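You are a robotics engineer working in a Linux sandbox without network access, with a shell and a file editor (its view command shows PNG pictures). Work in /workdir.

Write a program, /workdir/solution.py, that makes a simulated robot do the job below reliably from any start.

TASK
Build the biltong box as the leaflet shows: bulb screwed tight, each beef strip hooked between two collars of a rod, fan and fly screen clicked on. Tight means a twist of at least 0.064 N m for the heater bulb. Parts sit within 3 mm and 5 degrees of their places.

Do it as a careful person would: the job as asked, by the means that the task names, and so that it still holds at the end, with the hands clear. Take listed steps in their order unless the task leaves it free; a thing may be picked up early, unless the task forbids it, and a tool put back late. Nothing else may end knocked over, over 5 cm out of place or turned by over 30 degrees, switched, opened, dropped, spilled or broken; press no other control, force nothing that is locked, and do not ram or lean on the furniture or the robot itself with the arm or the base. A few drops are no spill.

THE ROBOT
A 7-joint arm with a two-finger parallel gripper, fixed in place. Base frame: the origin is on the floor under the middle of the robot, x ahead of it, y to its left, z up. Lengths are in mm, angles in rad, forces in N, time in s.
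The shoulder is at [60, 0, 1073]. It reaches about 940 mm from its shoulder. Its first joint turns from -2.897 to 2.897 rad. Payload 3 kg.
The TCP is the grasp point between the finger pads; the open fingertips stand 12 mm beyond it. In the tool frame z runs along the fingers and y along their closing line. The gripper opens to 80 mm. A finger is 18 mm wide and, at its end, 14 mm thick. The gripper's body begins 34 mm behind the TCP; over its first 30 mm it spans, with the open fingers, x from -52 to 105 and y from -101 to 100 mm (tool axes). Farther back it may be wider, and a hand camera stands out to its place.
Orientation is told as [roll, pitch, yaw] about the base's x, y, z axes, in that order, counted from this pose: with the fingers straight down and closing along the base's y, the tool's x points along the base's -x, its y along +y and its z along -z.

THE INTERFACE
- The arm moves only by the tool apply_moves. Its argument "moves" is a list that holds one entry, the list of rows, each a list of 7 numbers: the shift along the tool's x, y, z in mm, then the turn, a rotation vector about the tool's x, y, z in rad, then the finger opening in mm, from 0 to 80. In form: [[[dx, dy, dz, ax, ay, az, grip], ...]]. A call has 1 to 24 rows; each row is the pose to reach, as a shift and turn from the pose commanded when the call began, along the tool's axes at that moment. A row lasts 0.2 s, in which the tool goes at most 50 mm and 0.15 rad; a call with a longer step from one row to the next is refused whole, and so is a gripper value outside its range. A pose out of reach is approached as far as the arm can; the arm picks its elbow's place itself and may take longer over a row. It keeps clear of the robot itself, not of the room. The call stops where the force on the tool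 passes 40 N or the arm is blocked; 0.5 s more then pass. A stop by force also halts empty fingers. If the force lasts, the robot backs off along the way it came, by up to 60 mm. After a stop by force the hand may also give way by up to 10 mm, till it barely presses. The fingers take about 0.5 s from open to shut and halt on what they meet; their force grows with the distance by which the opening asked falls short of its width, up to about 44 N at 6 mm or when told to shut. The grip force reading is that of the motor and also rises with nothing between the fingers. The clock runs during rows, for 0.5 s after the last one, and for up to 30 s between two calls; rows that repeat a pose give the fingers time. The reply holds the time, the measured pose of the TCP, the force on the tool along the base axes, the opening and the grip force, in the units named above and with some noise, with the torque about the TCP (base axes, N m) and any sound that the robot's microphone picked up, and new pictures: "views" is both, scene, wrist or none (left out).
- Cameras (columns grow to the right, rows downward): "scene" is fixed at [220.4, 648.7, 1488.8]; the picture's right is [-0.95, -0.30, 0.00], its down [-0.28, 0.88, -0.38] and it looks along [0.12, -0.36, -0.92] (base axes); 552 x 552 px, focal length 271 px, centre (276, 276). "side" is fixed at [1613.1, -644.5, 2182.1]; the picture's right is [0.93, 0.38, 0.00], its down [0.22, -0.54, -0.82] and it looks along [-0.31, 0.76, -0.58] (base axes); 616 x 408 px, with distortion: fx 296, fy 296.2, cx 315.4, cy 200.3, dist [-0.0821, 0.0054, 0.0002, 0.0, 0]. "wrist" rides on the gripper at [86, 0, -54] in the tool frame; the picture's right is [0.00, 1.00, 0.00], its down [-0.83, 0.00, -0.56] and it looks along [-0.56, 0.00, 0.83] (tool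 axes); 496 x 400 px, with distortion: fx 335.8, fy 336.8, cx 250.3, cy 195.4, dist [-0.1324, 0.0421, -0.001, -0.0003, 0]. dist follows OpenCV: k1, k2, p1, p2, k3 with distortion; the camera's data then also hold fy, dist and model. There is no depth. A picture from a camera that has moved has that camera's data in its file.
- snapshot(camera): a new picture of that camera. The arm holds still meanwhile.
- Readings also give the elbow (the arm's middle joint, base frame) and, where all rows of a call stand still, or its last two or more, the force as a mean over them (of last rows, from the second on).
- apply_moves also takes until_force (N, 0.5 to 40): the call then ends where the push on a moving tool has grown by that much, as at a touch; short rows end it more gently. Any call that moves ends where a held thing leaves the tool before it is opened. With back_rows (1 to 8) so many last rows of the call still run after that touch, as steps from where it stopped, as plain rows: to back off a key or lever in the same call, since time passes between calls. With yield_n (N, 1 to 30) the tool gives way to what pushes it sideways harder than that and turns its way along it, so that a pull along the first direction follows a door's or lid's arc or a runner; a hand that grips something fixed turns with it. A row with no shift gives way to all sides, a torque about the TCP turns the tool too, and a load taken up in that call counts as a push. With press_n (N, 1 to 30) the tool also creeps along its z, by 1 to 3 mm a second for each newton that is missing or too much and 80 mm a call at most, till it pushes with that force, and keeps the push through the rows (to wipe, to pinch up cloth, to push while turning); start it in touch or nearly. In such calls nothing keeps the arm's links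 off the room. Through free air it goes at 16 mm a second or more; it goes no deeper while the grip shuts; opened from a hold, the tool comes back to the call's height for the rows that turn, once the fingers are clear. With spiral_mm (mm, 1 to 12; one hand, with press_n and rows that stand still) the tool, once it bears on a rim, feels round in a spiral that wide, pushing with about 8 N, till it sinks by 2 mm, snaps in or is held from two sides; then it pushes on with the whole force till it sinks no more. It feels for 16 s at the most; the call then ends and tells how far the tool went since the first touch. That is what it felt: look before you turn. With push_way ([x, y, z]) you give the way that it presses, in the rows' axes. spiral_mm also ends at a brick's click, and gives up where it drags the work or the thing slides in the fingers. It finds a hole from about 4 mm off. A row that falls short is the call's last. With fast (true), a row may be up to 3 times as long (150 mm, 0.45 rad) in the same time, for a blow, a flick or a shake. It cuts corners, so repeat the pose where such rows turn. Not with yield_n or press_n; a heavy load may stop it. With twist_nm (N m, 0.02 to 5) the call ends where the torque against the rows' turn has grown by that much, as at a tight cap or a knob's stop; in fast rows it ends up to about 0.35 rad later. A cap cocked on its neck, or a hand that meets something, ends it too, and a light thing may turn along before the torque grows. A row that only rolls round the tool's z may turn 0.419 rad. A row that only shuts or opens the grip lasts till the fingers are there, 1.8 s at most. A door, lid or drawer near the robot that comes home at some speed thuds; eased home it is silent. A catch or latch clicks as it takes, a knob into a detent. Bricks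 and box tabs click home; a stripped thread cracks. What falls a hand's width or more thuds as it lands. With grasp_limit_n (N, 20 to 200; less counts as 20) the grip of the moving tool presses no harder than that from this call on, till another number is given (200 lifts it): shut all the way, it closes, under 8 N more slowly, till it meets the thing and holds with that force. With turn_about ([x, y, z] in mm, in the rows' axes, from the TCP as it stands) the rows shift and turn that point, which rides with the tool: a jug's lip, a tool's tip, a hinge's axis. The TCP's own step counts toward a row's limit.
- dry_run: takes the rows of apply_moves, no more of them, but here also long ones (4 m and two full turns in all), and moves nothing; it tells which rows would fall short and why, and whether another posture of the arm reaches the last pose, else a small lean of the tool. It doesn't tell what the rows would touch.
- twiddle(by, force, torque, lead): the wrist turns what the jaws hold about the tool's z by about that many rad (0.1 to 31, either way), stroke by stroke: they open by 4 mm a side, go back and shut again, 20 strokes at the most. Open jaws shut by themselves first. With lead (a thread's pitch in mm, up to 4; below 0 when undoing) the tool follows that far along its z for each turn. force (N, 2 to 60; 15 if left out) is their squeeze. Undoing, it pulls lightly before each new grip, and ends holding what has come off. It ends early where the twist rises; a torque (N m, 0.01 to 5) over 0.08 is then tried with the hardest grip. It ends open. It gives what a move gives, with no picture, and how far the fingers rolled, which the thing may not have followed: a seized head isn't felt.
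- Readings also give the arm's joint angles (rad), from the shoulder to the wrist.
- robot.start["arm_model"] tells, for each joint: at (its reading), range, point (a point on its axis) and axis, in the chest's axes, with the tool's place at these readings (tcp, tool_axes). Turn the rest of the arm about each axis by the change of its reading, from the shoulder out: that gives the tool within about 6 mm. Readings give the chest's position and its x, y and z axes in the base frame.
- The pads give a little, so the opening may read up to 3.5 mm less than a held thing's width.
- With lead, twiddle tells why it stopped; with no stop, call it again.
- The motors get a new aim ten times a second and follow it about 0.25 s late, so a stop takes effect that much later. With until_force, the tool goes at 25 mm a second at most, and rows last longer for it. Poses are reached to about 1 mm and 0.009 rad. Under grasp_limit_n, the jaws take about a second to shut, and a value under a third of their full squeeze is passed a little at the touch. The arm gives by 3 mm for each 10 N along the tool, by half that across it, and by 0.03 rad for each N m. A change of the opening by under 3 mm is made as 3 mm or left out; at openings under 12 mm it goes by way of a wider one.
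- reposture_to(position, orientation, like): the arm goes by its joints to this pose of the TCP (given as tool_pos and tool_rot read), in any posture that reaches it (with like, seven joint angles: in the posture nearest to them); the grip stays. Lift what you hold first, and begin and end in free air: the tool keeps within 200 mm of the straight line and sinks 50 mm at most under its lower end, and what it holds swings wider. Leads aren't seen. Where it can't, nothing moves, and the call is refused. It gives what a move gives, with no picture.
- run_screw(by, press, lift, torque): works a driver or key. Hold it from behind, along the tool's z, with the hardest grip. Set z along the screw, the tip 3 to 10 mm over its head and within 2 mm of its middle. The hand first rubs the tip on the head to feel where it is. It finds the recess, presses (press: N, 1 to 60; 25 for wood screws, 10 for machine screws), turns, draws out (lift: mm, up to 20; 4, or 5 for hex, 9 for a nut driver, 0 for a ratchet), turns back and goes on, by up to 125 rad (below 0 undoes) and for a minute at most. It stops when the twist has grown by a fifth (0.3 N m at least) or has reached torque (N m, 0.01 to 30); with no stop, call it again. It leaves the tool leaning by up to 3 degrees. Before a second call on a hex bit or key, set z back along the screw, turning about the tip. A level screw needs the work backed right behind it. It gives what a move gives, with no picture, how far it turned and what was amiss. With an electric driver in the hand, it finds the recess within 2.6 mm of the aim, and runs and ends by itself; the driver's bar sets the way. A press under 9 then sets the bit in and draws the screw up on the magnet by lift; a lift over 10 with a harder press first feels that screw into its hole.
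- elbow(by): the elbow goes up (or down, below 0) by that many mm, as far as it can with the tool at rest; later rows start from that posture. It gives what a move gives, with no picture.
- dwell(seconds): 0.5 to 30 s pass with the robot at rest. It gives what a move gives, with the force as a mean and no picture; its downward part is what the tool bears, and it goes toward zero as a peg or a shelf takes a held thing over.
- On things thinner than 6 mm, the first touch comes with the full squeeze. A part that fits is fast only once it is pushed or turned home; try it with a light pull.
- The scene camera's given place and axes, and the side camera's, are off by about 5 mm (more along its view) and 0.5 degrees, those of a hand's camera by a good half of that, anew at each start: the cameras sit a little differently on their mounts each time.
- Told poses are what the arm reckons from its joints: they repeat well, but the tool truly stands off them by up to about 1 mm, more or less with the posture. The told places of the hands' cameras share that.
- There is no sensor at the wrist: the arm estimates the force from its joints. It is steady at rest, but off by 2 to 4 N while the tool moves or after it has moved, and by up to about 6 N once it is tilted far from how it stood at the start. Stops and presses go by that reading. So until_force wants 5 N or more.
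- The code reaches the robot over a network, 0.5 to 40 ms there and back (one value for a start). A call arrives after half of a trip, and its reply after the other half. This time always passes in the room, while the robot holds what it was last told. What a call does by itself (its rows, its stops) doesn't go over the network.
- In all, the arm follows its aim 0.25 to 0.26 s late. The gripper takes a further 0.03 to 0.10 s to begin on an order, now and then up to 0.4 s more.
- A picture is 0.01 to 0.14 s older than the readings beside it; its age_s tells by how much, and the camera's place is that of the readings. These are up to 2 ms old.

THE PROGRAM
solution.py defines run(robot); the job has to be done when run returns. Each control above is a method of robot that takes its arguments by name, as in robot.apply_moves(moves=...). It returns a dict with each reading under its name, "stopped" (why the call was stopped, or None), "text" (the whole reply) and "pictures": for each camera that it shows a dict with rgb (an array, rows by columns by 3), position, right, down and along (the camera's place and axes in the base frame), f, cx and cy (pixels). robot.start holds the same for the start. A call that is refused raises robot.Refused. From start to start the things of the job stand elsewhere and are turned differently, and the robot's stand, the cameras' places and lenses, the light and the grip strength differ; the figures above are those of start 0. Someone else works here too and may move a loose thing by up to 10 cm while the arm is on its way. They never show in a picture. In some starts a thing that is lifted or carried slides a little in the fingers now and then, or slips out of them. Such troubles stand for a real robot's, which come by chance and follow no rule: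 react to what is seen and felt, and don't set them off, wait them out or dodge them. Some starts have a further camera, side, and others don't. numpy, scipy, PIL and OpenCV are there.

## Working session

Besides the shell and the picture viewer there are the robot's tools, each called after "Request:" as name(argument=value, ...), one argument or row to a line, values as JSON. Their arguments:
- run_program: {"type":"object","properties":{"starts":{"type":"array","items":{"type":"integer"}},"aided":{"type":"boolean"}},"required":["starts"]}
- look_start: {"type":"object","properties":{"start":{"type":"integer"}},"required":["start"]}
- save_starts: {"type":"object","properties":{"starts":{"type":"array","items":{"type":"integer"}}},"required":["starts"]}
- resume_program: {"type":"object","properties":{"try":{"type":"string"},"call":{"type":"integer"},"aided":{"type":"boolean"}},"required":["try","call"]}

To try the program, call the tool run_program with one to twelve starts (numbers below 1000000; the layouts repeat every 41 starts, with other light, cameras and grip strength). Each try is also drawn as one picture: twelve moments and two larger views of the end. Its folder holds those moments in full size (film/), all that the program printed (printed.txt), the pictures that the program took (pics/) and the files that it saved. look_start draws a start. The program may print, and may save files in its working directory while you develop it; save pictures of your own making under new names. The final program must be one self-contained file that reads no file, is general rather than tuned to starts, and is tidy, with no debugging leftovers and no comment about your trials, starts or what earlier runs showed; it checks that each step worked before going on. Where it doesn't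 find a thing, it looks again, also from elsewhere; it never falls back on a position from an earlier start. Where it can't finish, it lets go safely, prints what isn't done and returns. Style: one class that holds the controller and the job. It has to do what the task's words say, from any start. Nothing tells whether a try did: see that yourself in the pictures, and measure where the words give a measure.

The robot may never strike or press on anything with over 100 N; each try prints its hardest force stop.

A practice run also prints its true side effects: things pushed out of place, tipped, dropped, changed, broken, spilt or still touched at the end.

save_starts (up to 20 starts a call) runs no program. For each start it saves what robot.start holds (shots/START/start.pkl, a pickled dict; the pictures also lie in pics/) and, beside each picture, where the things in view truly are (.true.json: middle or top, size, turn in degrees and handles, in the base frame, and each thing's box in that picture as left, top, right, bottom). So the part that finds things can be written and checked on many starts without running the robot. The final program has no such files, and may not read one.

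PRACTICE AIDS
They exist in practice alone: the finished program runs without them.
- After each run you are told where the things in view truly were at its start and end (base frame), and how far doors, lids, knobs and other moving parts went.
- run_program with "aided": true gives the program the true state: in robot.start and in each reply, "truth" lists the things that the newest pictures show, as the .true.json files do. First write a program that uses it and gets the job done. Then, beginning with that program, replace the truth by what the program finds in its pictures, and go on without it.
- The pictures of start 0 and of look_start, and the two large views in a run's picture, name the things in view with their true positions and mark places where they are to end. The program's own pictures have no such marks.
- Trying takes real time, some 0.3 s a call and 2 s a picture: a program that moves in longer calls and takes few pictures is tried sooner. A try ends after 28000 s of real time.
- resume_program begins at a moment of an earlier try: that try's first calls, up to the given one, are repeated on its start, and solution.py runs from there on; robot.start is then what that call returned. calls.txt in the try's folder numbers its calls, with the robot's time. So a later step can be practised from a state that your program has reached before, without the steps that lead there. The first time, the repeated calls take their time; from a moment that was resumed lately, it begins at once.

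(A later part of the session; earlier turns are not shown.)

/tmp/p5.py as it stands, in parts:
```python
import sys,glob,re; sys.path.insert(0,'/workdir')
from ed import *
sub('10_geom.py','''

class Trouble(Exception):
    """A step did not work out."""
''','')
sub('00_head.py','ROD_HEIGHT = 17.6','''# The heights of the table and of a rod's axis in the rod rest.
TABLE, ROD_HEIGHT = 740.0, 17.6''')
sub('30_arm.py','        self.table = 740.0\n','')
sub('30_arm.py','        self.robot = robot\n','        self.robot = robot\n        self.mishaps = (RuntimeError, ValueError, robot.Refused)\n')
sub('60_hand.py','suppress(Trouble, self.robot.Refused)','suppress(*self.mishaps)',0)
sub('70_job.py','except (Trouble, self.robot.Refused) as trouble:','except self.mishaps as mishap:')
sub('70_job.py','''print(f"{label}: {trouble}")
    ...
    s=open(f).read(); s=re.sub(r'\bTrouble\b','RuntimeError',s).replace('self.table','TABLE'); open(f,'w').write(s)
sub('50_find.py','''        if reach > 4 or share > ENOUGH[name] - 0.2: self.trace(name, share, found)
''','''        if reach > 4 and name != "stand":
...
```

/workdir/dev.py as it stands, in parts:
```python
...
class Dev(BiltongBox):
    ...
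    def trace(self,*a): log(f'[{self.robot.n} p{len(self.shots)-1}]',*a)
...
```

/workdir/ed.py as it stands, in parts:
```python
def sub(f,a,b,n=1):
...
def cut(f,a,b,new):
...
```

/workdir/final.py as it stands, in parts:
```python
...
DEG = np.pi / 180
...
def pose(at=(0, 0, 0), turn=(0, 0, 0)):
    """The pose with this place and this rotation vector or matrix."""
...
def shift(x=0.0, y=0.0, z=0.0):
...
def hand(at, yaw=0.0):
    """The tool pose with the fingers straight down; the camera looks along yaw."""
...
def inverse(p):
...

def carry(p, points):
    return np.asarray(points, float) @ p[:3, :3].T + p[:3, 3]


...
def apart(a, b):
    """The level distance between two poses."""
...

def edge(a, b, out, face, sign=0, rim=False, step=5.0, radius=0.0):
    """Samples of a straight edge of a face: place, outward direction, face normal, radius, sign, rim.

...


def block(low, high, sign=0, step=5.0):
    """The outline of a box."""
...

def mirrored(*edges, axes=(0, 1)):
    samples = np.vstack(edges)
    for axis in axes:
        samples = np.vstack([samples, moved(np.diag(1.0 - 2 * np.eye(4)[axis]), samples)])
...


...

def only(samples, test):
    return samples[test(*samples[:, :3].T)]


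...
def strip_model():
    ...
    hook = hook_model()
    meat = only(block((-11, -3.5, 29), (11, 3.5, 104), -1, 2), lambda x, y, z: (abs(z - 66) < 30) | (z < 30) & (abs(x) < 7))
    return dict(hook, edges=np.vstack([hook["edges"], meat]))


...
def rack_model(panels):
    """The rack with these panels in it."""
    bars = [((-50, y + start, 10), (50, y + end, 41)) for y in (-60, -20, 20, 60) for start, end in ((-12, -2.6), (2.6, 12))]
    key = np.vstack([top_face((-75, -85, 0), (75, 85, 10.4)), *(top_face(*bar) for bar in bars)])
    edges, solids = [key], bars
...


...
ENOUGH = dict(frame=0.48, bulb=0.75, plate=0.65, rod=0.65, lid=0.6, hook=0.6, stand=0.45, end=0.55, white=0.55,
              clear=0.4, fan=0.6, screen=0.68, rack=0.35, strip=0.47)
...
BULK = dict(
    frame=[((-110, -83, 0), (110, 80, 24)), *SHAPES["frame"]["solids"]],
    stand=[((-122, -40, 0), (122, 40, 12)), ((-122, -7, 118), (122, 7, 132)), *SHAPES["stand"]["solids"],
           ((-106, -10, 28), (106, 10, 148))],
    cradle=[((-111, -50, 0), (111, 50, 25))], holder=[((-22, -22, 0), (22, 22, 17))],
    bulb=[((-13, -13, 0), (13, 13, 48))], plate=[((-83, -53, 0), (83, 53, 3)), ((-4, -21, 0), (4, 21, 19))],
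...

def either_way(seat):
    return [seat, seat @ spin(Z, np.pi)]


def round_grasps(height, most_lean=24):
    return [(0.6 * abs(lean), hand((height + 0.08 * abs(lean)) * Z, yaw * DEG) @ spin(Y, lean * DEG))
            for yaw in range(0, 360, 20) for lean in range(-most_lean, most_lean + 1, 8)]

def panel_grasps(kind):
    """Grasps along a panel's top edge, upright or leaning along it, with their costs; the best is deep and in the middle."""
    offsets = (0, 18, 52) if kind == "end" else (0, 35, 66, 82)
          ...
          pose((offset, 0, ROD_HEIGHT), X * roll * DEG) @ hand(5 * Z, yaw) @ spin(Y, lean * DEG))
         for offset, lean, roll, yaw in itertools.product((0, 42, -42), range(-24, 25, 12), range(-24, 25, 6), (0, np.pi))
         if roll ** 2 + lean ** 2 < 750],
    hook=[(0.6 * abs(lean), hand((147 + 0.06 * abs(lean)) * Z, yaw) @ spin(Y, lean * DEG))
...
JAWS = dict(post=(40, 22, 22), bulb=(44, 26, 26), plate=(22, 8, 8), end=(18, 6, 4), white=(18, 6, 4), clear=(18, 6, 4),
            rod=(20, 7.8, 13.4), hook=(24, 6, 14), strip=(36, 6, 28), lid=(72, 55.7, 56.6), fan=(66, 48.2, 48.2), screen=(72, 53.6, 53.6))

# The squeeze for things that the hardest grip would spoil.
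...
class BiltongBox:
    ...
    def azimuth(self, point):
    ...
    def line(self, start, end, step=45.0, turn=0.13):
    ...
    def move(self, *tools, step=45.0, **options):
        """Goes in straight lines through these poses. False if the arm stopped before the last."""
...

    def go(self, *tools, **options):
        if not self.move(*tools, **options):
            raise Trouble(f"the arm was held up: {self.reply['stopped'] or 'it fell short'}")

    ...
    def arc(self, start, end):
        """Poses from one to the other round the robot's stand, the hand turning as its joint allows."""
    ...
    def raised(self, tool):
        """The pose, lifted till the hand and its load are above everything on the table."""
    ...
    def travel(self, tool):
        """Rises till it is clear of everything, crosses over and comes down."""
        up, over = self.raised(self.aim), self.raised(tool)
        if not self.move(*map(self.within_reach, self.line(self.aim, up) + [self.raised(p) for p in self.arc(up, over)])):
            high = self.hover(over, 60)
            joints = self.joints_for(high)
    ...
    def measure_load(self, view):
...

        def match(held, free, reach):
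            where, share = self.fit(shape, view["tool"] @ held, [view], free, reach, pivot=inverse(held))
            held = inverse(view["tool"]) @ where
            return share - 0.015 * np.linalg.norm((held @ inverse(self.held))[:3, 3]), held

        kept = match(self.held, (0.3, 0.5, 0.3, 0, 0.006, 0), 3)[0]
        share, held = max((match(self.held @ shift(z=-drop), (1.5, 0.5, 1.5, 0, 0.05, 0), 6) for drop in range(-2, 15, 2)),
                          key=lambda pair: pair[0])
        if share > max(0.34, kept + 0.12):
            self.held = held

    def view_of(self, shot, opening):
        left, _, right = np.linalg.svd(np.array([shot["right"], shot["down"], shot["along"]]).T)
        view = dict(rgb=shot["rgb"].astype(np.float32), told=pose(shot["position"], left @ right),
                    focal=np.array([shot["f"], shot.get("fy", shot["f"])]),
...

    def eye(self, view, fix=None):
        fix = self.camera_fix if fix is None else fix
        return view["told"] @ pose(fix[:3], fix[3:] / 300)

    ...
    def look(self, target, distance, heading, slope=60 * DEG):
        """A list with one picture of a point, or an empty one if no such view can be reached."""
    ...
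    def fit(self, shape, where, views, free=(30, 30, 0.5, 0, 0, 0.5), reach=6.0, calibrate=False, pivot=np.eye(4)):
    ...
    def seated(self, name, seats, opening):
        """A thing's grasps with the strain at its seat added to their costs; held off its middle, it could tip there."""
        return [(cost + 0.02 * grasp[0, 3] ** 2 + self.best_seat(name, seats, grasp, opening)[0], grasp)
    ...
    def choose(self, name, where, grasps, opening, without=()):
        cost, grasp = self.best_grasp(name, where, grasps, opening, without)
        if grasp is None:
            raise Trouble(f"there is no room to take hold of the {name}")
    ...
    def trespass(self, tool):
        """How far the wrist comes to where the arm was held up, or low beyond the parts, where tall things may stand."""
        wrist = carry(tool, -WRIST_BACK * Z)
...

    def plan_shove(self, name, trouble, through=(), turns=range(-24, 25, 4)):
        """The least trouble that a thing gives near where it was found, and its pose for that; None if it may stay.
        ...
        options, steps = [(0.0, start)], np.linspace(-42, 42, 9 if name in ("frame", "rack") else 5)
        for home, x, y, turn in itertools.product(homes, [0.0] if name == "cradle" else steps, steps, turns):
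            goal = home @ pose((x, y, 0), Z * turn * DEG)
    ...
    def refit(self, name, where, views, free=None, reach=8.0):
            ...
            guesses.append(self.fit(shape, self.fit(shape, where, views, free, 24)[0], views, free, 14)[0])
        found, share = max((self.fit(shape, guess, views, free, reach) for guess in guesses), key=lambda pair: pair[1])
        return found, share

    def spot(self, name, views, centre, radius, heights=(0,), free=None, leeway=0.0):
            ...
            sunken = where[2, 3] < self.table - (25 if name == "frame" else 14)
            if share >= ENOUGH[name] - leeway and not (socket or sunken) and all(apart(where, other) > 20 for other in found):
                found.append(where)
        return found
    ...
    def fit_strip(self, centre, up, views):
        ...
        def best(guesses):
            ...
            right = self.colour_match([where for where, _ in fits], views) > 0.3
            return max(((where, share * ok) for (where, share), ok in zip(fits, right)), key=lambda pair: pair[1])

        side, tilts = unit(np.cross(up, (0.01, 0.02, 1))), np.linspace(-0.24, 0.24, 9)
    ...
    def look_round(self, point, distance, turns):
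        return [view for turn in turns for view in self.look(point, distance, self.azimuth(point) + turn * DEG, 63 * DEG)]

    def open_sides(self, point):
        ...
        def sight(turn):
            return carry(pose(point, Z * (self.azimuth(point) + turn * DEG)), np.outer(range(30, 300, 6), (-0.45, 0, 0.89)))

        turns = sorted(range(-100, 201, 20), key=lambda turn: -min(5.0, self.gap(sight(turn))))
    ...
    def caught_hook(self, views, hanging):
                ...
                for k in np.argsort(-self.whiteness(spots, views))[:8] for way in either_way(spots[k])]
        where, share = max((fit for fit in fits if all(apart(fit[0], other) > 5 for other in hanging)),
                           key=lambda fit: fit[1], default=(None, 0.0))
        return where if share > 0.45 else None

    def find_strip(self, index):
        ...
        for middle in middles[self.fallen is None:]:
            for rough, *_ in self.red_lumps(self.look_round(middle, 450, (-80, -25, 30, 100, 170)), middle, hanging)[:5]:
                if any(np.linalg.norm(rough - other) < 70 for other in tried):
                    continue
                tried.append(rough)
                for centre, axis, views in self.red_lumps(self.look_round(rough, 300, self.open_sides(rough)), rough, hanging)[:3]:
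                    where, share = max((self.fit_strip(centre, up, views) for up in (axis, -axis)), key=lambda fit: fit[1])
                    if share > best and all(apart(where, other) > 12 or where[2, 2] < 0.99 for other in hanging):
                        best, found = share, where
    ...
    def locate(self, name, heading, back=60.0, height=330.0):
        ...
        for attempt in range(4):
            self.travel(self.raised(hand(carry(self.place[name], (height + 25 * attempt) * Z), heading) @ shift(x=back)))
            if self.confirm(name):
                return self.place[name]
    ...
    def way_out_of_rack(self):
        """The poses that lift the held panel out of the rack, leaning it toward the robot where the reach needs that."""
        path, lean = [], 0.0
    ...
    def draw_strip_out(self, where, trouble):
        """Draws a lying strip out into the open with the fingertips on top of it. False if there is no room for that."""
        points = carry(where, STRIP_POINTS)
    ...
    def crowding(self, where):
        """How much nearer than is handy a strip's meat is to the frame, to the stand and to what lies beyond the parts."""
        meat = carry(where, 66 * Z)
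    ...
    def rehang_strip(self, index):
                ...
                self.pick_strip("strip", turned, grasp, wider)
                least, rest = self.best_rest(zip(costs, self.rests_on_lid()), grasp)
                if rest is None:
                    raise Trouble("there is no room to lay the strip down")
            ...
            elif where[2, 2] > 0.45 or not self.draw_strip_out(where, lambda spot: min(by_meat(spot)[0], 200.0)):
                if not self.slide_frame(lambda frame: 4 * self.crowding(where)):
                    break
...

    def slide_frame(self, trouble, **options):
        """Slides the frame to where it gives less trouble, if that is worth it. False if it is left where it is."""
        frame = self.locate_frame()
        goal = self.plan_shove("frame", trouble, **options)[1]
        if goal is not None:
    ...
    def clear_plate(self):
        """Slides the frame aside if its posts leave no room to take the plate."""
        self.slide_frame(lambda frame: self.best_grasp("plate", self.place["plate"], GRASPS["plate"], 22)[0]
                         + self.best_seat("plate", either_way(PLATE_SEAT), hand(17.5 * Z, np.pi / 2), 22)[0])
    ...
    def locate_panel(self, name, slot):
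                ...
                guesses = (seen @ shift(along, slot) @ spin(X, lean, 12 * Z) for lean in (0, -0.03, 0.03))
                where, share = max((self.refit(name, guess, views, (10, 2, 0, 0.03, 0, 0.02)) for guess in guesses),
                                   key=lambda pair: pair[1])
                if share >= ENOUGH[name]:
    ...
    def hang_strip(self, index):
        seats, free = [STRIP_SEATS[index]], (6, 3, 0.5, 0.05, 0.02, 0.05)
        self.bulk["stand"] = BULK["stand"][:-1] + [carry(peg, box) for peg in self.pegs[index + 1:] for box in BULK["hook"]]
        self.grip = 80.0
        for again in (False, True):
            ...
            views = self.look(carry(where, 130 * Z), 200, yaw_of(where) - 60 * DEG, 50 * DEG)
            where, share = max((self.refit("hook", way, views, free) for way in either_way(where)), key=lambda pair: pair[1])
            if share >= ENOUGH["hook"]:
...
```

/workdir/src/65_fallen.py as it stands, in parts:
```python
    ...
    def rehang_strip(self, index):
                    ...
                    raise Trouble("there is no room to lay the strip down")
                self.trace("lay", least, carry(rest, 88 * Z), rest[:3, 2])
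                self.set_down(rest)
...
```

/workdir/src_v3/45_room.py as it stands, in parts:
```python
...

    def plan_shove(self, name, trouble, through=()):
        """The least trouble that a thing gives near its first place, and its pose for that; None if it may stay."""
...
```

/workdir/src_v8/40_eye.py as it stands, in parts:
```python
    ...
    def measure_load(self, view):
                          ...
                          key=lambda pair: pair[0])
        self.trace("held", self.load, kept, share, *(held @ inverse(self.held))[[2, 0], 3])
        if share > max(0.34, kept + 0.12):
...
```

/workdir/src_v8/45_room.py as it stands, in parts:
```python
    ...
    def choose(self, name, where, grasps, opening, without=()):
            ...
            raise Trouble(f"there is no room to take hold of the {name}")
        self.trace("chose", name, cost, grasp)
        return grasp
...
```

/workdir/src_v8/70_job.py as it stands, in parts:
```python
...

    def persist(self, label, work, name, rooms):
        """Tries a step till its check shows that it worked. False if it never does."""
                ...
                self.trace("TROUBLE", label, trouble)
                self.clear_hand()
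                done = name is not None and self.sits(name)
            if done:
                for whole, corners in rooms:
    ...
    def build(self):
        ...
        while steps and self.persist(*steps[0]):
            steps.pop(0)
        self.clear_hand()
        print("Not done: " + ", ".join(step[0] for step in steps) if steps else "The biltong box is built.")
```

```bash
cd /workdir; python3 - <<'E'
s=open('/tmp/p5.py').read()
s=s.replace("sub('10_geom.py','''\n\nclass Trouble(Exception):\n    \"\"\"A step did not work out.\"\"\"\n''','')","sub('10_geom.py','''class Trouble(Exception):\n    \"\"\"A step did not work out.\"\"\"\n\n\n''','')")
open('/tmp/p5.py','w').write(s)
E
python3 /tmp/p5.py; cat > /tmp/p6.py <<'E'
import sys,glob,re; sys.path.insert(0,'/workdir')
from ed import *
sub('10_geom.py','''def edge(a, b, out''','''def best_of(fits):
    """Of (pose, share) pairs the one with the greatest share."""
    return max(fits, key=lambda fit: fit[1], default=(None, 0.0))


def edge(a, b, out''')
sub('20_models.py','''    meat = only(block((-11, -3.5, 29), (11, 3.5, 104), -1, 2), lambda''','''    meat = only(block((-11, -3.5, 29), (11, 3.5, 104), -1, 2),
                lambda''')
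sub('20_models.py','''(50, y + end, 41)) for y in (-60''','''(50, y + end, 41))
            for y in (-60''')
sub('20_models.py','''"""Grasps along a panel's top edge, upright or leaning along it, with their costs; the best is deep and in the middle."""''','''"""Grasps along a panel's top edge, upright or leaning, with their costs; the best is deep and in the middle."""''')
sub('20_models.py','''         for offset, lean, roll, yaw in itertools.product((0, 42, -42), range(-24, 25, 12), range(-24, 25, 6), (0, np.pi))
''','''         for offset in (0, 42, -42) for lean in range(-24, 25, 12) for roll in range(-24, 25, 6) for yaw in (0, np.pi)
''')
sub('20_models.py','''lid=(72, 55.7, 56.6), fan=(66, 48.2, 48.2), screen''','''lid=(72, 55.7, 56.6), fan=(66, 48.2, 48.2),
            screen''')
sub('20_models.py','''def round_grasps(height, most_lean=24):
''','''def round_grasps(height, most_lean=24):
    """Grasps from all sides on a round thing, with their costs."""
''')
sub('20_models.py','''def either_way(seat):
''','''def either_way(seat):
    """A pose and the same pose turned end for end."""
''')
sub('20_models.py','''def only(samples, test):
''','''def only(samples, test):
    """The samples whose x, y and z pass a test."""
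''')
sub('10_geom.py','''def carry(p, points):
''','''def carry(p, points):
    """Points given in the frame of a pose, as seen from outside it."""
''')
sub('10_geom.py','''def mirrored(*edges, axes=(0, 1)):
''','''def mirrored(*edges, axes=(0, 1)):
    """These edges with their mirror images along these axes."""
''')
sub('30_arm.py','''        if not self.move(*map(self.within_reach, self.line(self.aim, up) + [self.raised(p) for p in self.arc(up, over)])):
''','''        way = self.line(self.aim, up) + [self.raised(p) for p in self.arc(up, over)]
        if not self.move(*map(self.within_reach, way)):
''')
sub('30_arm.py','''    def go(self, *tools, **options):
''','''    def go(self, *tools, **options):
        """Like move, where nothing may be in the way."""
''')
cut('40_eye.py','        def match(held','        self.trace("held"','''        def match(held, free, reach):
            where, share = self.fit(shape, view["tool"] @ held, [view], free, reach, pivot=inverse(held))
            held = inverse(view["tool"]) @ where
            return held, share - 0.015 * np.linalg.norm((held @ inverse(self.held))[:3, 3])

        kept = match(self.held, (0.3, 0.5, 0.3, 0, 0.006, 0), 3)[1]
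        held, share = best_of(match(self.held @ shift(z=-drop), (1.5, 0.5, 1.5, 0, 0.05, 0), 6)
                              for drop in range(-2, 15, 2))
''')
sub('40_eye.py','''    def view_of(self, shot, opening):
''','''    def view_of(self, shot, opening):
        """A picture with its camera's data and a mask of what the fingers leave free."""
''')
sub('40_eye.py','''    def eye(self, view, fix=None):
''','''    def eye(self, view, fix=None):
        """The camera's pose for a picture, with the correction found by calibration."""
''')
sub('45_room.py','''"""A thing's grasps with the strain at its seat added to their costs; held off its middle, it could tip there."""''','''"""A thing's grasps with the strain at its seat added to their costs; held off its middle, it could tip."""''')
sub('45_room.py','''"""How far the wrist comes to where the arm was held up, or low beyond the parts, where tall things may stand."""''','''"""The cost of the wrist being where the arm was held up, or low beyond the parts, among tall things."""''')
sub('45_room.py','''        cost, grasp = self.best_grasp(name, where, grasps, opening, without)
''','''        """The best of these grasps on a thing at a pose."""
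        grasp = self.best_grasp(name, where, grasps, opening, without)[1]
''')
sub('45_room.py','''self.trace("chose", name, cost, grasp)''','''self.trace("chose", name, 0, grasp)''')
sub('50_find.py','''        found, share = max((self.fit(shape, guess, views, free, reach) for guess in guesses), key=lambda pair: pair[1])
''','''        found, share = best_of(self.fit(shape, guess, views, free, reach) for guess in guesses)
''')
sub('50_find.py','''            if share >= ENOUGH[name] - leeway and not (socket or sunken) and all(apart(where, other) > 20 for other in found):
''','''            known = any(apart(where, other) <= 20 for other in found)
            if share >= ENOUGH[name] - leeway and not (socket or sunken or known):
''')
sub('50_find.py','''            return max(((where, share * ok) for (where, share), ok in zip(fits, right)), key=lambda pair: pair[1])
''','''            return best_of((where, share * ok) for (where, share), ok in zip(fits, right))
''')
sub('50_find.py','''        return [view for turn in turns for view in self.look(point, distance, self.azimuth(point) + turn * DEG, 63 * DEG)]
''','''        """Pictures of a point from these turns, in degrees, off the arm's plane."""
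        return [view for turn in turns
                for view in self.look(point, distance, self.azimuth(point) + turn * DEG, 63 * DEG)]
''')
sub('50_find.py','''            return carry(pose(point, Z * (self.azimuth(point) + turn * DEG)), np.outer(range(30, 300, 6), (-0.45, 0, 0.89)))
''','''            ray = np.outer(range(30, 300, 6), (-0.45, 0, 0.89))
            return carry(pose(point, Z * (self.azimuth(point) + turn * DEG)), ray)
''')
sub('50_find.py','''        where, share = max((fit for fit in fits if all(apart(fit[0], other) > 5 for other in hanging)),
                           key=lambda fit: fit[1], default=(None, 0.0))
''','''        where, share = best_of(fit for fit in fits if all(apart(fit[0], other) > 5 for other in hanging))
''')
sub('50_find.py','''            for rough, *_ in self.red_lumps(self.look_round(middle, 450, (-80, -25, 30, 100, 170)), middle, hanging)[:5]:
''','''            far = self.look_round(middle, 450, (-80, -25, 30, 100, 170))
            for rough, *_ in self.red_lumps(far, middle, hanging)[:5]:
''')
sub('50_find.py','''                for centre, axis, views in self.red_lumps(self.look_round(rough, 300, self.open_sides(rough)), rough, hanging)[:3]:
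                    where, share = max((self.fit_strip(centre, up, views) for up in (axis, -axis)), key=lambda fit: fit[1])
''','''                close = self.look_round(rough, 300, self.open_sides(rough))
                for centre, axis, views in self.red_lumps(close, rough, hanging)[:3]:
                    where, share = best_of(self.fit_strip(centre, up, views) for up in (axis, -axis))
''')
sub('50_find.py','''            self.travel(self.raised(hand(carry(self.place[name], (height + 25 * attempt) * Z), heading) @ shift(x=back)))
''','''            above = carry(self.place[name], (height + 25 * attempt) * Z)
            self.travel(self.raised(hand(above, heading) @ shift(x=back)))
''')
sub('60_hand.py','''"""The poses that lift the held panel out of the rack, leaning it toward the robot where the reach needs that."""''','''"""The poses that lift the held panel out of the rack, leaning it toward the robot if the reach needs it."""''')
sub('65_fallen.py','''"""Draws a lying strip out into the open with the fingertips on top of it. False if there is no room for that."""''','''"""Draws a lying strip out into the open with the fingertips on top of it. False if there is no room."""''')
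sub('65_fallen.py','''"""How much nearer than is handy a strip's meat is to the frame, to the stand and to what lies beyond the parts."""''','''"""How much too near a strip's meat is to the frame, to the stand and to what lies beyond the parts."""''')
sub('65_fallen.py','''least, rest = self.best_rest(zip(costs, self.rests_on_lid()), grasp)
''','''rest = self.best_rest(zip(costs, self.rests_on_lid()), grasp)[1]
''')
sub('65_fallen.py','''self.trace("lay", least,''','''self.trace("lay", 0,''')
sub('65_fallen.py','lambda frame: 4 *','lambda _: 4 *')
sub('70_job.py','''self.slide_frame(lambda frame: self.best_grasp''','''self.slide_frame(lambda _: self.best_grasp''')
sub('70_job.py','''    def slide_frame(self, trouble, **options):''','''    def slide_frame(self, trouble):''')
sub('70_job.py','''self.plan_shove("frame", trouble, **options)''','''self.plan_shove("frame", trouble)''')
sub('45_room.py','''def plan_shove(self, name, trouble, through=(), turns=range(-24, 25, 4)):''','''def plan_shove(self, name, trouble, through=()):''')
sub('45_room.py','''        for home, x, y, turn in itertools.product(homes, [0.0] if name == "cradle" else steps, steps, turns):''','''        for home, x, y, turn in itertools.product(homes, [0] if name == "cradle" else steps, steps, range(-24, 25, 4)):''')
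sub('70_job.py','''        self.bulk["stand"] = BULK["stand"][:-1] + [carry(peg, box) for peg in self.pegs[index + 1:] for box in BULK["hook"]]
''','''        others = [carry(peg, box) for peg in self.pegs[index + 1:] for box in BULK["hook"]]
        self.bulk["stand"] = BULK["stand"][:-1] + others
''')
sub('70_job.py','''max((self.refit("hook", way, views, free) for way in either_way(where)), key=lambda pair: pair[1])''','''best_of(self.refit("hook", way, views, free) for way in either_way(where))''')
sub('70_job.py','''max((self.refit(name, guess, views, (10, 2, 0, 0.03, 0, 0.02)) for guess in guesses),
                                   key=lambda pair: pair[1])''','''best_of(self.refit(name, guess, views, (10, 2, 0, 0.03, 0, 0.02)) for guess in guesses)''')
for name,doc in dict(set_bulb='Stands the bulb in its socket.',lay_plate='Lays the drip plate on its four pins.',slide_in_panel='Slides a panel down its grooves in the posts.',lay_rod='Lays a rod in the notches of the end panels.',hang_strip='Takes a strip off the stand and hooks it between two collars of a rod.',put_on_lid='Sets the lid down over the posts.',set_on_vent="Sets the fan on the lid's ring, or the fly screen on the fan.").items():
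    f='/workdir/src/70_job.py'; s=open(f).read(); s,n=re.subn(r'(    def '+name+r'\(.*\):\n)',lambda m:m[1]+'        """'+doc+'"""\n',s); assert n==1; open(f,'w').write(s)
E
python3 /tmp/p6.py; python3 mkfinal.py; python3 lint.py | sed 's/nodoc [a-z_]*; //g'; grep -n "turns=" src/*; grep -n "print(" final.py; grep -n "#" final.py | grep -v -- "-----" | cut -c1-150
```

```text
2052 lines
unused arg strip_model y
unused arg rack_model x
940:    def footprint(self, name, *poses):
975:        start, foot, without = self.place[name], self.footprint(name, np.eye(4)), (name, "rod", *through)
1828:            swept = self.footprint("rack", wanted, between(self.place["rack"], wanted, 0.5))
2032:                print(f"{label}: {mishap}")
2047:        print("Not done: " + ", ".join(step[0] for step in steps) if steps else "The biltong box is built.")
20:# The hand camera in the tool frame; the rows are the picture's right, down and along.
24:# The arm: TCP to the wrist along the tool and across it, and the wrist's least and greatest distance from the shoulder.
26:# The variances with which it reaches a place and an orientation.
29:# Weights of red, green and blue in which a thing stands out from what lies round it.
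33:# The heights of the table and of a rod's axis in the rod rest.
298:# The share of a thing's edges that must be seen for it to count as found.
302:# The steps by which the edges of a thing nearly repeat.
305:# The share that must be seen once it is built in.
308:# The room that things take up, as boxes (low corner, high corner) in their own frames.
321:# The things that the camera sees well enough in the fingers to tell whether they have slid.
332:# The hand and its neck, without the fingers, in the tool frame, and the wrist's housing with its axis along z.
339:# The height from which a thing is let down to its seat, where that is far.
343:# Each panel's kind, its slot in the rack and its side of the frame; where the rods and the strips go.
354:# The way by which a hook comes off its bar, in its own frame.
405:# The opening with which the fingers come to a thing, and the thing's least and greatest width.
410:# The squeeze for things that the hardest grip would spoil.
413:# The opening that holds a hook's tab by its faces, where it is too thin for the squeeze to be limited.
416:# The strain at a thing's seat beyond which it is rather put down and taken anew.
```

```bash
cd /workdir; cat > /tmp/p7.py <<'E'
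import sys,glob,re; sys.path.insert(0,'/workdir')
from ed import *
sub('70_job.py','''                self.clear_hand()
                done = name is not None and self.sits(name)
''','''                done = self.recover(name)
''')
sub('70_job.py','''    def persist(self''','''    def recover(self, name=None):
        """Frees the hand and rises. True if the named thing is then seen in its place after all."""
        with contextlib.suppress(*self.mishaps):
            self.clear_hand()
            return name is not None and self.sits(name)
        return False

    def persist(self''')
sub('70_job.py','''            steps.pop(0)
        self.clear_hand()
''','''            steps.pop(0)
        self.recover()
''')
E
python3 /tmp/p7.py; python3 mkfinal.py; ./build.sh exp.py
```

```text
2058 lines
```

Request:
run_program(
  starts=[58,59,60,82,83,84,85,86,87,88],
  aided=true,
)

```text
start 58: the program ran to its end; ended at 1454 s after 755 calls; force stops 0; side effects: none; picture: runs/063_start58/film.png
truly, at the start (base frame, mm): biltong box frame middle [485.0, 482.0, 852.0], turned -40.0 degrees; drip plate middle [637.0, 323.0, 749.0], turned 47.0 degrees; notched end panel middle [351.0, 663.0, 852.0], turned -40.0 degrees; notched end panel middle [377.0, 694.0, 852.0], turned -40.0 degrees; clear front panel middle [402.0, 725.0, 852.0], turned -40.0 degrees; white back panel middle [428.0, 755.0, 852.0], turned -40.0 degrees; hanging rod middle [336.0, 324.0, 758.0], turned -39.0 degrees; hanging rod middle [359.0, 352.0, 758.0], turned -39.0 degrees; hanging rod middle [381.0, 380.0, 758.0], turned -39.0 degrees; hooked beef strip middle [671.0, 160.0, 828.0], turned 42.0 degrees; hooked beef strip middle [699.0, 185.0, 828.0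], turned 42.0 degrees; hooked beef strip middle [727.0, 209.0, 828.0], turned 42.0 degrees; hooked beef strip middle [754.0, 234.0, 828.0], turned 42.0 degrees; hooked beef strip middle [782.0, 259.0, 828.0], turned 42.0 degrees; hooked beef strip middle [809.0, 283.0, 828.0], turned 42.0 degrees; biltong box lid middle [144.0, 620.0, 754.0], turned -149.0 degrees
truly, at the end (base frame, mm): biltong box frame middle [486.0, 484.0, 852.0], turned -40.0 degrees; notched end panel middle [563.0, 422.0, 864.0], turned -130.0 degrees; notched end panel middle [411.0, 548.0, 864.0], turned -130.0 degrees; white back panel middle [531.0, 538.0, 864.0], turned -40.0 degrees; hanging rod middle [511.0, 513.0, 932.0], turned -40.0 degrees; hanging rod middle [487.0, 486.0, 932.0], turned -40.0 degrees; hanging rod middle [464.0, 459.0, 932.0], turned -40.0 degrees; biltong box lid middle [488.0, 486.0, 971.0], turned 140.0 degrees; small round fan middle [488.0, 486.0, 989.0], turned -37.0 degrees; teal fly screen middle [488.0, 486.0, 1000.0], turned -42.0 degrees; biltong box leaflet middle [773.0, 531.0, 873.0], turned -44.0 degrees; rod rest middle [348.0, 339.0, 750.0], turned -39.0 degrees; panel rack middle [368.0, 682.0, 761.0], turned -46.0 degrees; bulb stand middle [495.0, 219.0, 748.0], turned -34.0 degrees
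the drip plate: the plate did not go into its seat
DONE

start 59: the program ran to its end; ended at 1437 s after 715 calls; force stops 0; side effects: none; picture: runs/063_start59/film.png
truly, at the start (base frame, mm): biltong box frame middle [434.0, 557.0, 852.0], turned -130.0 degrees; drip plate middle [584.0, 423.0, 749.0], turned -127.0 degrees; notched end panel middle [323.0, 775.0, 852.0], turned -46.0 degrees; notched end panel middle [352.0, 803.0, 852.0], turned -46.0 degrees; clear front panel middle [380.0, 831.0, 852.0], turned -46.0 degrees; white back panel middle [409.0, 858.0, 852.0], turned -46.0 degrees; hanging rod middle [242.0, 404.0, 758.0], turned -37.0 degrees; hanging rod middle [264.0, 432.0, 758.0], turned -37.0 degrees; hanging rod middle [286.0, 461.0, 758.0], turned -37.0 degrees; hooked beef strip middle [584.0, 244.0, 828.0], turned 44.0 degrees; hooked beef strip middle [611.0, 269.0, 828.0], turned 44.0 degrees; hooked beef strip middle [637.0, 295.0, 828.0], turned 44.0 degrees; hooked beef strip middle [664.0, 321.0, 828.0], turned 44.0 degrees; hooked beef strip middle [690.0, 347.0, 828.0], turned 44.0 degrees; hooked beef strip middle [716.0, 373.0, 828.0], turned 44.0 degrees; biltong box lid middle [142.0, 746.0, 754.0], turned -56.0 degrees
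truly, at the end (base frame, mm): biltong box frame middle [418.0, 535.0, 852.0], turned -129.0 degrees; drip plate middle [419.0, 534.0, 823.0], turned 51.0 degrees; notched end panel middle [357.0, 457.0, 864.0], turned -39.0 degrees; notched end panel middle [482.0, 611.0, 864.0], turned -39.0 degrees; clear front panel middle [365.0, 577.0, 864.0], turned -129.0 degrees; white back panel middle [473.0, 490.0, 864.0], turned -129.0 degrees; hooked beef strip middle [365.0, 524.0, 895.0], turned 51.0 degrees; hooked beef strip middle [419.0, 591.0, 895.0], turned 51.0 degrees; biltong box lid middle [419.0, 536.0, 971.0], turned -129.0 degrees; small round fan middle [419.0, 536.0, 989.0], turned -68.0 degrees; teal fly screen middle [419.0, 536.0, 1000.0], turned 0.0 degrees; rod rest middle [253.0, 413.0, 750.0], turned -22.0 degrees; biltong box leaflet middle [731.0, 615.0, 873.0], turned -49.0 degrees; panel rack middle [338.0, 789.0, 761.0], turned -58.0 degrees; bulb stand middle [380.0, 279.0, 748.0], turned -38.0 degrees; hook stand middle [650.0, 308.0, 806.0], turned 44.0 degrees
DONE

start 60: the program ran to its end; ended at 1191 s after 682 calls; force stops 0; side effects: none; picture: runs/063_start60/film.png
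truly, at the start (base frame, mm): biltong box frame middle [597.0, 50.0, 852.0], turned -91.0 degrees; drip plate middle [608.0, -162.0, 749.0], turned -1.0 degrees; notched end panel middle [600.0, 299.0, 852.0], turned -92.0 degrees; notched end panel middle [640.0, 298.0, 852.0], turned -92.0 degrees; clear front panel middle [680.0, 296.0, 852.0], turned -92.0 degrees; white back panel middle [720.0, 294.0, 852.0], turned -92.0 degrees; hanging rod middle [346.0, 34.0, 758.0], turned -92.0 degrees; hanging rod middle [382.0, 33.0, 758.0], turned -92.0 degrees; hanging rod middle [418.0, 32.0, 758.0], turned -92.0 degrees; hooked beef strip middle [508.0, -284.0, 828.0], turned 0.0 degrees; hooked beef strip middle [545.0, -283.0, 828.0], turned 0.0 degrees; hooked beef strip middle [582.0, -283.0, 828.0], turned 0.0 degrees; hooked beef strip middle [619.0, -283.0, 828.0], turned 0.0 degrees; hooked beef strip middle [656.0, -283.0, 828.0], turned 0.0 degrees; hooked beef strip middle [693.0, -283.0, 828.0], turned 0.0 degrees; biltong box lid middle [440.0, 349.0, 754.0], turned -90.0 degrees
truly, at the end (base frame, mm): biltong box frame middle [597.0, 50.0, 852.0], turned -91.0 degrees; drip plate middle [599.0, 51.0, 823.0], turned 89.0 degrees; notched end panel middle [598.0, -48.0, 864.0], turned 179.0 degrees; notched end panel middle [601.0, 149.0, 864.0], turned 179.0 degrees; clear front panel middle [529.0, 51.0, 864.0], turned -91.0 degrees; white back panel middle [668.0, 50.0, 864.0], turned -91.0 degrees; hanging rod middle [563.0, 50.0, 932.0], turned -91.0 degrees; hooked beef strip middle [635.0, 9.0, 895.0], turned 89.0 degrees; hooked beef strip middle [599.0, 8.0, 895.0], turned 89.0 degrees; hooked beef strip middle [563.0, 8.0, 895.0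], turned 89.0 degrees; hooked beef strip middle [564.0, 93.0, 895.0], turned 89.0 degrees; biltong box lid middle [600.0, 50.0, 971.0], turned -91.0 degrees; small round fan middle [600.0, 50.0, 989.0], turned 137.0 degrees; teal fly screen middle [600.0, 50.0, 1000.0], turned -174.0 degrees; rod rest middle [383.0, 33.0, 750.0], turned -92.0 degrees; biltong box leaflet middle [907.0, -20.0, 873.0], turned -88.0 degrees
DONE

start 82: the program ran to its end; ended at 1273 s after 687 calls; force stops 0; side effects: none; picture: runs/063_start82/film.png
truly, at the start (base frame, mm): biltong box frame middle [539.0, 481.0, 852.0], turned -59.0 degrees; drip plate middle [641.0, 292.0, 749.0], turned 42.0 degrees; notched end panel middle [355.0, 651.0, 852.0], turned -39.0 degrees; notched end panel middle [381.0, 682.0, 852.0], turned -39.0 degrees; clear front panel middle [406.0, 713.0, 852.0], turned -39.0 degrees; white back panel middle [432.0, 744.0, 852.0], turned -39.0 degrees; hanging rod middle [382.0, 316.0, 758.0], turned -54.0 degrees; hanging rod middle [412.0, 338.0, 758.0], turned -54.0 degrees; hanging rod middle [441.0, 359.0, 758.0], turned -54.0 degrees; hooked beef strip middle [702.0, 161.0, 828.0], turned 39.0 degrees; hooked beef strip middle [731.0, 185.0, 828.0], turned 39.0 degrees; hooked beef strip middle [760.0, 208.0, 828.0], turned 39.0 degrees; hooked beef strip middle [789.0, 231.0, 828.0], turned 39.0 degrees; hooked beef strip middle [817.0, 254.0, 828.0], turned 39.0 degrees; hooked beef strip middle [846.0, 277.0, 828.0], turned 39.0 degrees; biltong box lid middle [235.0, 572.0, 754.0], turned -40.0 degrees
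truly, at the end (base frame, mm): biltong box frame middle [539.0, 480.0, 852.0], turned -59.0 degrees; notched end panel middle [592.0, 396.0, 864.0], turned -149.0 degrees; notched end panel middle [490.0, 566.0, 864.0], turned -149.0 degrees; clear front panel middle [482.0, 445.0, 864.0], turned -59.0 degrees; white back panel middle [600.0, 517.0, 864.0], turned -59.0 degrees; biltong box lid middle [542.0, 480.0, 971.0], turned -59.0 degrees; small round fan middle [542.0, 480.0, 989.0], turned 145.0 degrees; teal fly screen middle [542.0, 480.0, 1000.0], turned -14.0 degrees; biltong box leaflet middle [778.0, 604.0, 873.0], turned -54.0 degrees; rod rest middle [395.0, 325.0, 750.0], turned -50.0 degrees; panel rack middle [403.0, 669.0, 761.0], turned -47.0 degrees; bulb stand middle [490.0, 196.0, 748.0], turned -51.0 degrees
DONE

start 83: the program ran to its end; ended at 1342 s after 746 calls; force stops 0; side effects: none; picture: runs/063_start83/film.png
truly, at the start (base frame, mm): biltong box frame middle [475.0, 541.0, 852.0], turned -44.0 degrees; drip plate middle [611.0, 326.0, 749.0], turned -109.0 degrees; notched end panel middle [322.0, 684.0, 852.0], turned -27.0 degrees; notched end panel middle [340.0, 719.0, 852.0], turned -27.0 degrees; clear front panel middle [359.0, 755.0, 852.0], turned -27.0 degrees; white back panel middle [377.0, 790.0, 852.0], turned -27.0 degrees; hanging rod middle [354.0, 350.0, 758.0], turned -30.0 degrees; hanging rod middle [372.0, 381.0, 758.0], turned -30.0 degrees; hanging rod middle [389.0, 413.0, 758.0], turned -30.0 degrees; hooked beef strip middle [659.0, 154.0, 828.0], turned 45.0 degrees; hooked beef strip middle [686.0, 180.0, 828.0], turned 45.0 degrees; hooked beef strip middle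 [712.0, 206.0, 828.0], turned 45.0 degrees; hooked beef strip middle [738.0, 232.0, 828.0], turned 45.0 degrees; hooked beef strip middle [764.0, 258.0, 828.0], turned 45.0 degrees; hooked beef strip middle [791.0, 284.0, 828.0], turned 45.0 degrees; biltong box lid middle [168.0, 604.0, 754.0], turned -49.0 degrees
truly, at the end (base frame, mm): biltong box frame middle [475.0, 541.0, 852.0], turned -44.0 degrees; drip plate middle [476.0, 543.0, 823.0], turned -44.0 degrees; notched end panel middle [546.0, 473.0, 864.0], turned -134.0 degrees; notched end panel middle [405.0, 612.0, 864.0], turned -134.0 degrees; clear front panel middle [427.0, 494.0, 864.0], turned 136.0 degrees; white back panel middle [525.0, 592.0, 864.0], turned -44.0 degrees; biltong box lid middle [476.0, 544.0, 971.0], turned -44.0 degrees; small round fan middle [476.0, 544.0, 989.0], turned 19.0 degrees; teal fly screen middle [476.0, 544.0, 1000.0], turned -43.0 degrees; rod rest middle [372.0, 383.0, 750.0], turned -30.0 degrees; panel rack middle [334.0, 703.0, 761.0], turned -40.0 degrees; biltong box leaflet middle [785.0, 604.0, 873.0], turned -48.0 degrees
the drip plate: the plate slipped out of the fingers
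DONE

start 84: the program ran to its end; ended at 1203 s after 696 calls; force stops 0; side effects: none; picture: runs/063_start84/film.png
truly, at the start (base frame, mm): biltong box frame middle [381.0, 466.0, 852.0], turned -45.0 degrees; drip plate middle [535.0, 311.0, 749.0], turned 47.0 degrees; notched end panel middle [190.0, 677.0, 852.0], turned -56.0 degrees; notched end panel middle [223.0, 699.0, 852.0], turned -56.0 degrees; clear front panel middle [256.0, 722.0, 852.0], turned -56.0 degrees; white back panel middle [289.0, 744.0, 852.0], turned -56.0 degrees; hanging rod middle [234.0, 287.0, 758.0], turned -41.0 degrees; hanging rod middle [257.0, 315.0, 758.0], turned -41.0 degrees; hanging rod middle [281.0, 342.0, 758.0], turned -41.0 degrees; hooked beef strip middle [570.0, 156.0, 828.0], turned 40.0 degrees; hooked beef strip middle [598.0, 180.0, 828.0], turned 40.0 degrees; hooked beef strip middle [626.0, 204.0, 828.0], turned 40.0 degrees; hooked beef strip middle [655.0, 228.0, 828.0], turned 40.0 degrees; hooked beef strip middle [683.0, 252.0, 828.0], turned 40.0 degrees; hooked beef strip middle [711.0, 275.0, 828.0], turned 40.0 degrees; biltong box lid middle [67.0, 535.0, 754.0], turned 136.0 degrees
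truly, at the end (base frame, mm): biltong box frame middle [432.0, 494.0, 852.0], turned -42.0 degrees; notched end panel middle [360.0, 562.0, 864.0], turned -132.0 degrees; clear front panel middle [386.0, 444.0, 864.0], turned -42.0 degrees; white back panel middle [479.0, 546.0, 864.0], turned -42.0 degrees; biltong box lid middle [434.0, 494.0, 971.0], turned 138.0 degrees; small round fan middle [434.0, 494.0, 989.0], turned -25.0 degrees; teal fly screen middle [434.0, 494.0, 1000.0], turned 98.0 degrees; biltong box leaflet middle [604.0, 596.0, 873.0], turned -46.0 degrees; rod rest middle [257.0, 315.0, 750.0], turned -40.0 degrees; panel rack middle [241.0, 711.0, 761.0], turned -57.0 degrees
DONE

start 85: the program ran to its end; ended at 1235 s after 667 calls; force stops 0; side effects: none; picture: runs/063_start85/film.png
truly, at the start (base frame, mm): biltong box frame middle [470.0, 454.0, 852.0], turned 140.0 degrees; drip plate middle [674.0, 324.0, 749.0], turned 45.0 degrees; notched end panel middle [299.0, 647.0, 852.0], turned -57.0 degrees; notched end panel middle [332.0, 669.0, 852.0], turned -57.0 degrees; clear front panel middle [366.0, 691.0, 852.0], turned -57.0 degrees; white back panel middle [399.0, 713.0, 852.0], turned -57.0 degrees; hanging rod middle [317.0, 315.0, 758.0], turned -53.0 degrees; hanging rod middle [346.0, 337.0, 758.0], turned -53.0 degrees; hanging rod middle [375.0, 359.0, 758.0], turned -53.0 degrees; hooked beef strip middle [638.0, 113.0, 828.0], turned 47.0 degrees; hooked beef strip middle [663.0, 140.0, 828.0], turned 47.0 degrees; hooked beef strip middle [689.0, 167.0, 828.0], turned 47.0 degrees; hooked beef strip middle [714.0, 194.0, 828.0], turned 47.0 degrees; hooked beef strip middle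 [740.0, 221.0, 828.0], turned 47.0 degrees; hooked beef strip middle [765.0, 248.0, 828.0], turned 47.0 degrees; biltong box lid middle [136.0, 552.0, 754.0], turned 150.0 degrees
truly, at the end (base frame, mm): biltong box frame middle [469.0, 455.0, 852.0], turned 140.0 degrees; notched end panel middle [392.0, 517.0, 864.0], turned -130.0 degrees; notched end panel middle [544.0, 390.0, 864.0], turned -130.0 degrees; white back panel middle [423.0, 401.0, 864.0], turned 140.0 degrees; biltong box lid middle [467.0, 455.0, 971.0], turned 140.0 degrees; small round fan middle [467.0, 455.0, 989.0], turned -10.0 degrees; teal fly screen middle [467.0, 455.0, 1000.0], turned -127.0 degrees; rod rest middle [311.0, 315.0, 750.0], turned -69.0 degrees; biltong box leaflet middle [777.0, 537.0, 873.0], turned -47.0 degrees; panel rack middle [351.0, 681.0, 761.0], turned -56.0 degrees; bulb stand middle [477.0, 153.0, 748.0], turned -32.0 degrees
DONE

start 86: the program ran to its end; ended at 880 s after 389 calls; force stops 0; side effects: none; picture: runs/063_start86/film.png
truly, at the start (base frame, mm): biltong box frame middle [447.0, 633.0, 852.0], turned 137.0 degrees; drip plate middle [644.0, 493.0, 749.0], turned 46.0 degrees; notched end panel middle [249.0, 812.0, 852.0], turned -67.0 degrees; notched end panel middle [286.0, 828.0, 852.0], turned -67.0 degrees; clear front panel middle [323.0, 843.0, 852.0], turned -67.0 degrees; white back panel middle [359.0, 859.0, 852.0], turned -67.0 degrees; hanging rod middle [305.0, 435.0, 758.0], turned -28.0 degrees; hanging rod middle [322.0, 467.0, 758.0], turned -28.0 degrees; hanging rod middle [338.0, 499.0, 758.0], turned -28.0 degrees; hooked beef strip middle [602.0, 286.0, 828.0], turned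 39.0 degrees; hooked beef strip middle [631.0, 309.0, 828.0], turned 39.0 degrees; hooked beef strip middle [660.0, 332.0, 828.0], turned 39.0 degrees; hooked beef strip middle [689.0, 356.0, 828.0], turned 39.0 degrees; hooked beef strip middle [718.0, 379.0, 828.0], turned 39.0 degrees; hooked beef strip middle [746.0, 402.0, 828.0], turned 39.0 degrees; biltong box lid middle [94.0, 735.0, 754.0], turned -54.0 degrees
truly, at the end (base frame, mm): biltong box frame middle [432.0, 612.0, 852.0], turned 130.0 degrees; drip plate middle [430.0, 612.0, 823.0], turned 130.0 degrees; notched end panel middle [68.0, 767.0, 769.0], turned -82.0 degrees; notched end panel middle [222.0, 832.0, 852.0], turned -98.0 degrees; clear front panel middle [263.0, 825.0, 852.0], turned -98.0 degrees; white back panel middle [302.0, 822.0, 852.0], turned -98.0 degrees; hanging rod middle [305.0, 435.0, 758.0], turned -28.0 degrees; hanging rod middle [322.0, 467.0, 758.0], turned -28.0 degrees; hanging rod middle [338.0, 499.0, 758.0], turned -28.0 degrees; hooked beef strip middle [602.0, 286.0, 828.0], turned 39.0 degrees; hooked beef strip middle [631.0, 309.0, 828.0], turned 39.0 degrees; hooked beef strip middle [660.0, 332.0, 828.0], turned 39.0 degrees; hooked beef strip middle [689.0, 356.0, 828.0], turned 39.0 degrees; hooked beef strip middle [718.0, 379.0, 828.0], turned 39.0 degrees; hooked beef strip middle [746.0, 402.0, 828.0], turned 39.0 degrees; biltong box lid middle [77.0, 730.0, 754.0], turned -55.0 degrees
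end panel 1: the arm was held up: it fell short
end panel 1: the end panel was not found
end panel 1: the end panel was not found
end panel 1: the end panel was not found
end panel 1: the end panel was not found
GAVE UP panel0

start 87: the program ran to its end; ended at 859 s after 317 calls; force stops 0; side effects: none; picture: runs/063_start87/film.png
truly, at the start (base frame, mm): biltong box frame middle [789.0, 142.0, 852.0], turned 79.0 degrees; drip plate middle [728.0, -66.0, 749.0], turned 0.0 degrees; notched end panel middle [770.0, 380.0, 852.0], turned -88.0 degrees; notched end panel middle [810.0, 381.0, 852.0], turned -88.0 degrees; clear front panel middle [850.0, 383.0, 852.0], turned -88.0 degrees; white back panel middle [889.0, 384.0, 852.0], turned -88.0 degrees; hanging rod middle [542.0, 137.0, 758.0], turned -100.0 degrees; hanging rod middle [578.0, 131.0, 758.0], turned -100.0 degrees; hanging rod middle [613.0, 125.0, 758.0], turned -100.0 degrees; hooked beef strip middle [632.0, -195.0, 828.0], turned -4.0 degrees; hooked beef strip middle [668.0, -197.0, 828.0], turned -4.0 degrees; hooked beef strip middle [705.0, -200.0, 828.0], turned -4.0 degrees; hooked beef strip middle [742.0, -202.0, 828.0], turned -4.0 degrees; hooked beef strip middle [779.0, -204.0, 828.0], turned -4.0 degrees; hooked beef strip middle [816.0, -207.0, 828.0], turned -4.0 degrees; biltong box lid middle [618.0, 430.0, 754.0], turned -74.0 degrees
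truly, at the end (base frame, mm): biltong box frame middle [759.0, 130.0, 852.0], turned 83.0 degrees; drip plate middle [757.0, 129.0, 823.0], turned 83.0 degrees; notched end panel middle [770.0, 228.0, 864.0], turned 173.0 degrees; notched end panel middle [746.0, 32.0, 864.0], turned 173.0 degrees; clear front panel middle [809.0, 377.0, 852.0], turned -100.0 degrees; white back panel middle [848.0, 370.0, 852.0], turned -100.0 degrees; hanging rod middle [542.0, 137.0, 758.0], turned -100.0 degrees; hanging rod middle [578.0, 131.0, 758.0], turned -100.0 degrees; hanging rod middle [613.0, 125.0, 758.0], turned -100.0 degrees; hooked beef strip middle [632.0, -195.0, 828.0], turned -4.0 degrees; hooked beef strip middle [668.0, -197.0, 828.0], turned -4.0 degrees; hooked beef strip middle [705.0, -200.0, 828.0], turned -4.0 degrees; hooked beef strip middle [742.0, -202.0, 828.0], turned -4.0 degrees; hooked beef strip middle [779.0, -204.0, 828.0], turned -4.0 degrees; hooked beef strip middle [816.0, -207.0, 828.0], turned -4.0 degrees; biltong box lid middle [592.0, 444.0, 754.0], turned -82.0 degrees
the back panel: there is no room to take hold of the white
the back panel: there is no room to take hold of the white
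the back panel: there is no room to take hold of the white
the back panel: there is no room to take hold of the white
the back panel: there is no room to take hold of the white
GAVE UP panel2

start 88: the program ran to its end; ended at 1707 s after 882 calls; force stops 0; side effects: none; picture: runs/063_start88/film.png
truly, at the start (base frame, mm): biltong box frame middle [536.0, 470.0, 852.0], turned -45.0 degrees; drip plate middle [643.0, 281.0, 749.0], turned 43.0 degrees; notched end panel middle [342.0, 692.0, 852.0], turned -74.0 degrees; notched end panel middle [380.0, 702.0, 852.0], turned -74.0 degrees; clear front panel middle [419.0, 713.0, 852.0], turned -74.0 degrees; white back panel middle [457.0, 724.0, 852.0], turned -74.0 degrees; hanging rod middle [341.0, 339.0, 758.0], turned -64.0 degrees; hanging rod middle [373.0, 355.0, 758.0], turned -64.0 degrees; hanging rod middle [405.0, 371.0, 758.0], turned -64.0 degrees; hooked beef strip middle [677.0, 130.0, 828.0], turned 46.0 degrees; hooked beef strip middle [702.0, 157.0, 828.0], turned 46.0 degrees; hooked beef strip middle [728.0, 183.0, 828.0], turned 46.0 degrees; hooked beef strip middle [754.0, 210.0, 828.0], turned 46.0 degrees; hooked beef strip middle [779.0, 237.0, 828.0], turned 46.0 degrees; hooked beef strip middle [805.0, 263.0, 828.0], turned 46.0 degrees; biltong box lid middle [199.0, 561.0, 754.0], turned -71.0 degrees
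truly, at the end (base frame, mm): biltong box frame middle [536.0, 470.0, 852.0], turned -45.0 degrees; notched end panel middle [607.0, 401.0, 864.0], turned -135.0 degrees; notched end panel middle [467.0, 541.0, 864.0], turned -135.0 degrees; clear front panel middle [488.0, 422.0, 864.0], turned 135.0 degrees; white back panel middle [586.0, 520.0, 864.0], turned -45.0 degrees; hanging rod middle [563.0, 497.0, 932.0], turned 135.0 degrees; hanging rod middle [536.0, 472.0, 932.0], turned 135.0 degrees; hanging rod middle [511.0, 447.0, 932.0], turned 135.0 degrees; biltong box lid middle [538.0, 472.0, 971.0], turned -45.0 degrees; small round fan middle [538.0, 472.0, 989.0], turned 7.0 degrees; teal fly screen middle [538.0, 472.0, 1002.0], turned -133.0 degrees; biltong box leaflet middle [787.0, 569.0, 873.0], turned -36.0 degrees; rod rest middle [374.0, 356.0, 750.0], turned -63.0 degrees; panel rack middle [393.0, 696.0, 761.0], turned -98.0 degrees; bulb stand middle [465.0, 211.0, 748.0], turned -28.0 degrees; hook stand middle [741.0, 197.0, 806.0], turned 46.0 degrees
strip 6: the hook slipped out of the fingers
DONE
```

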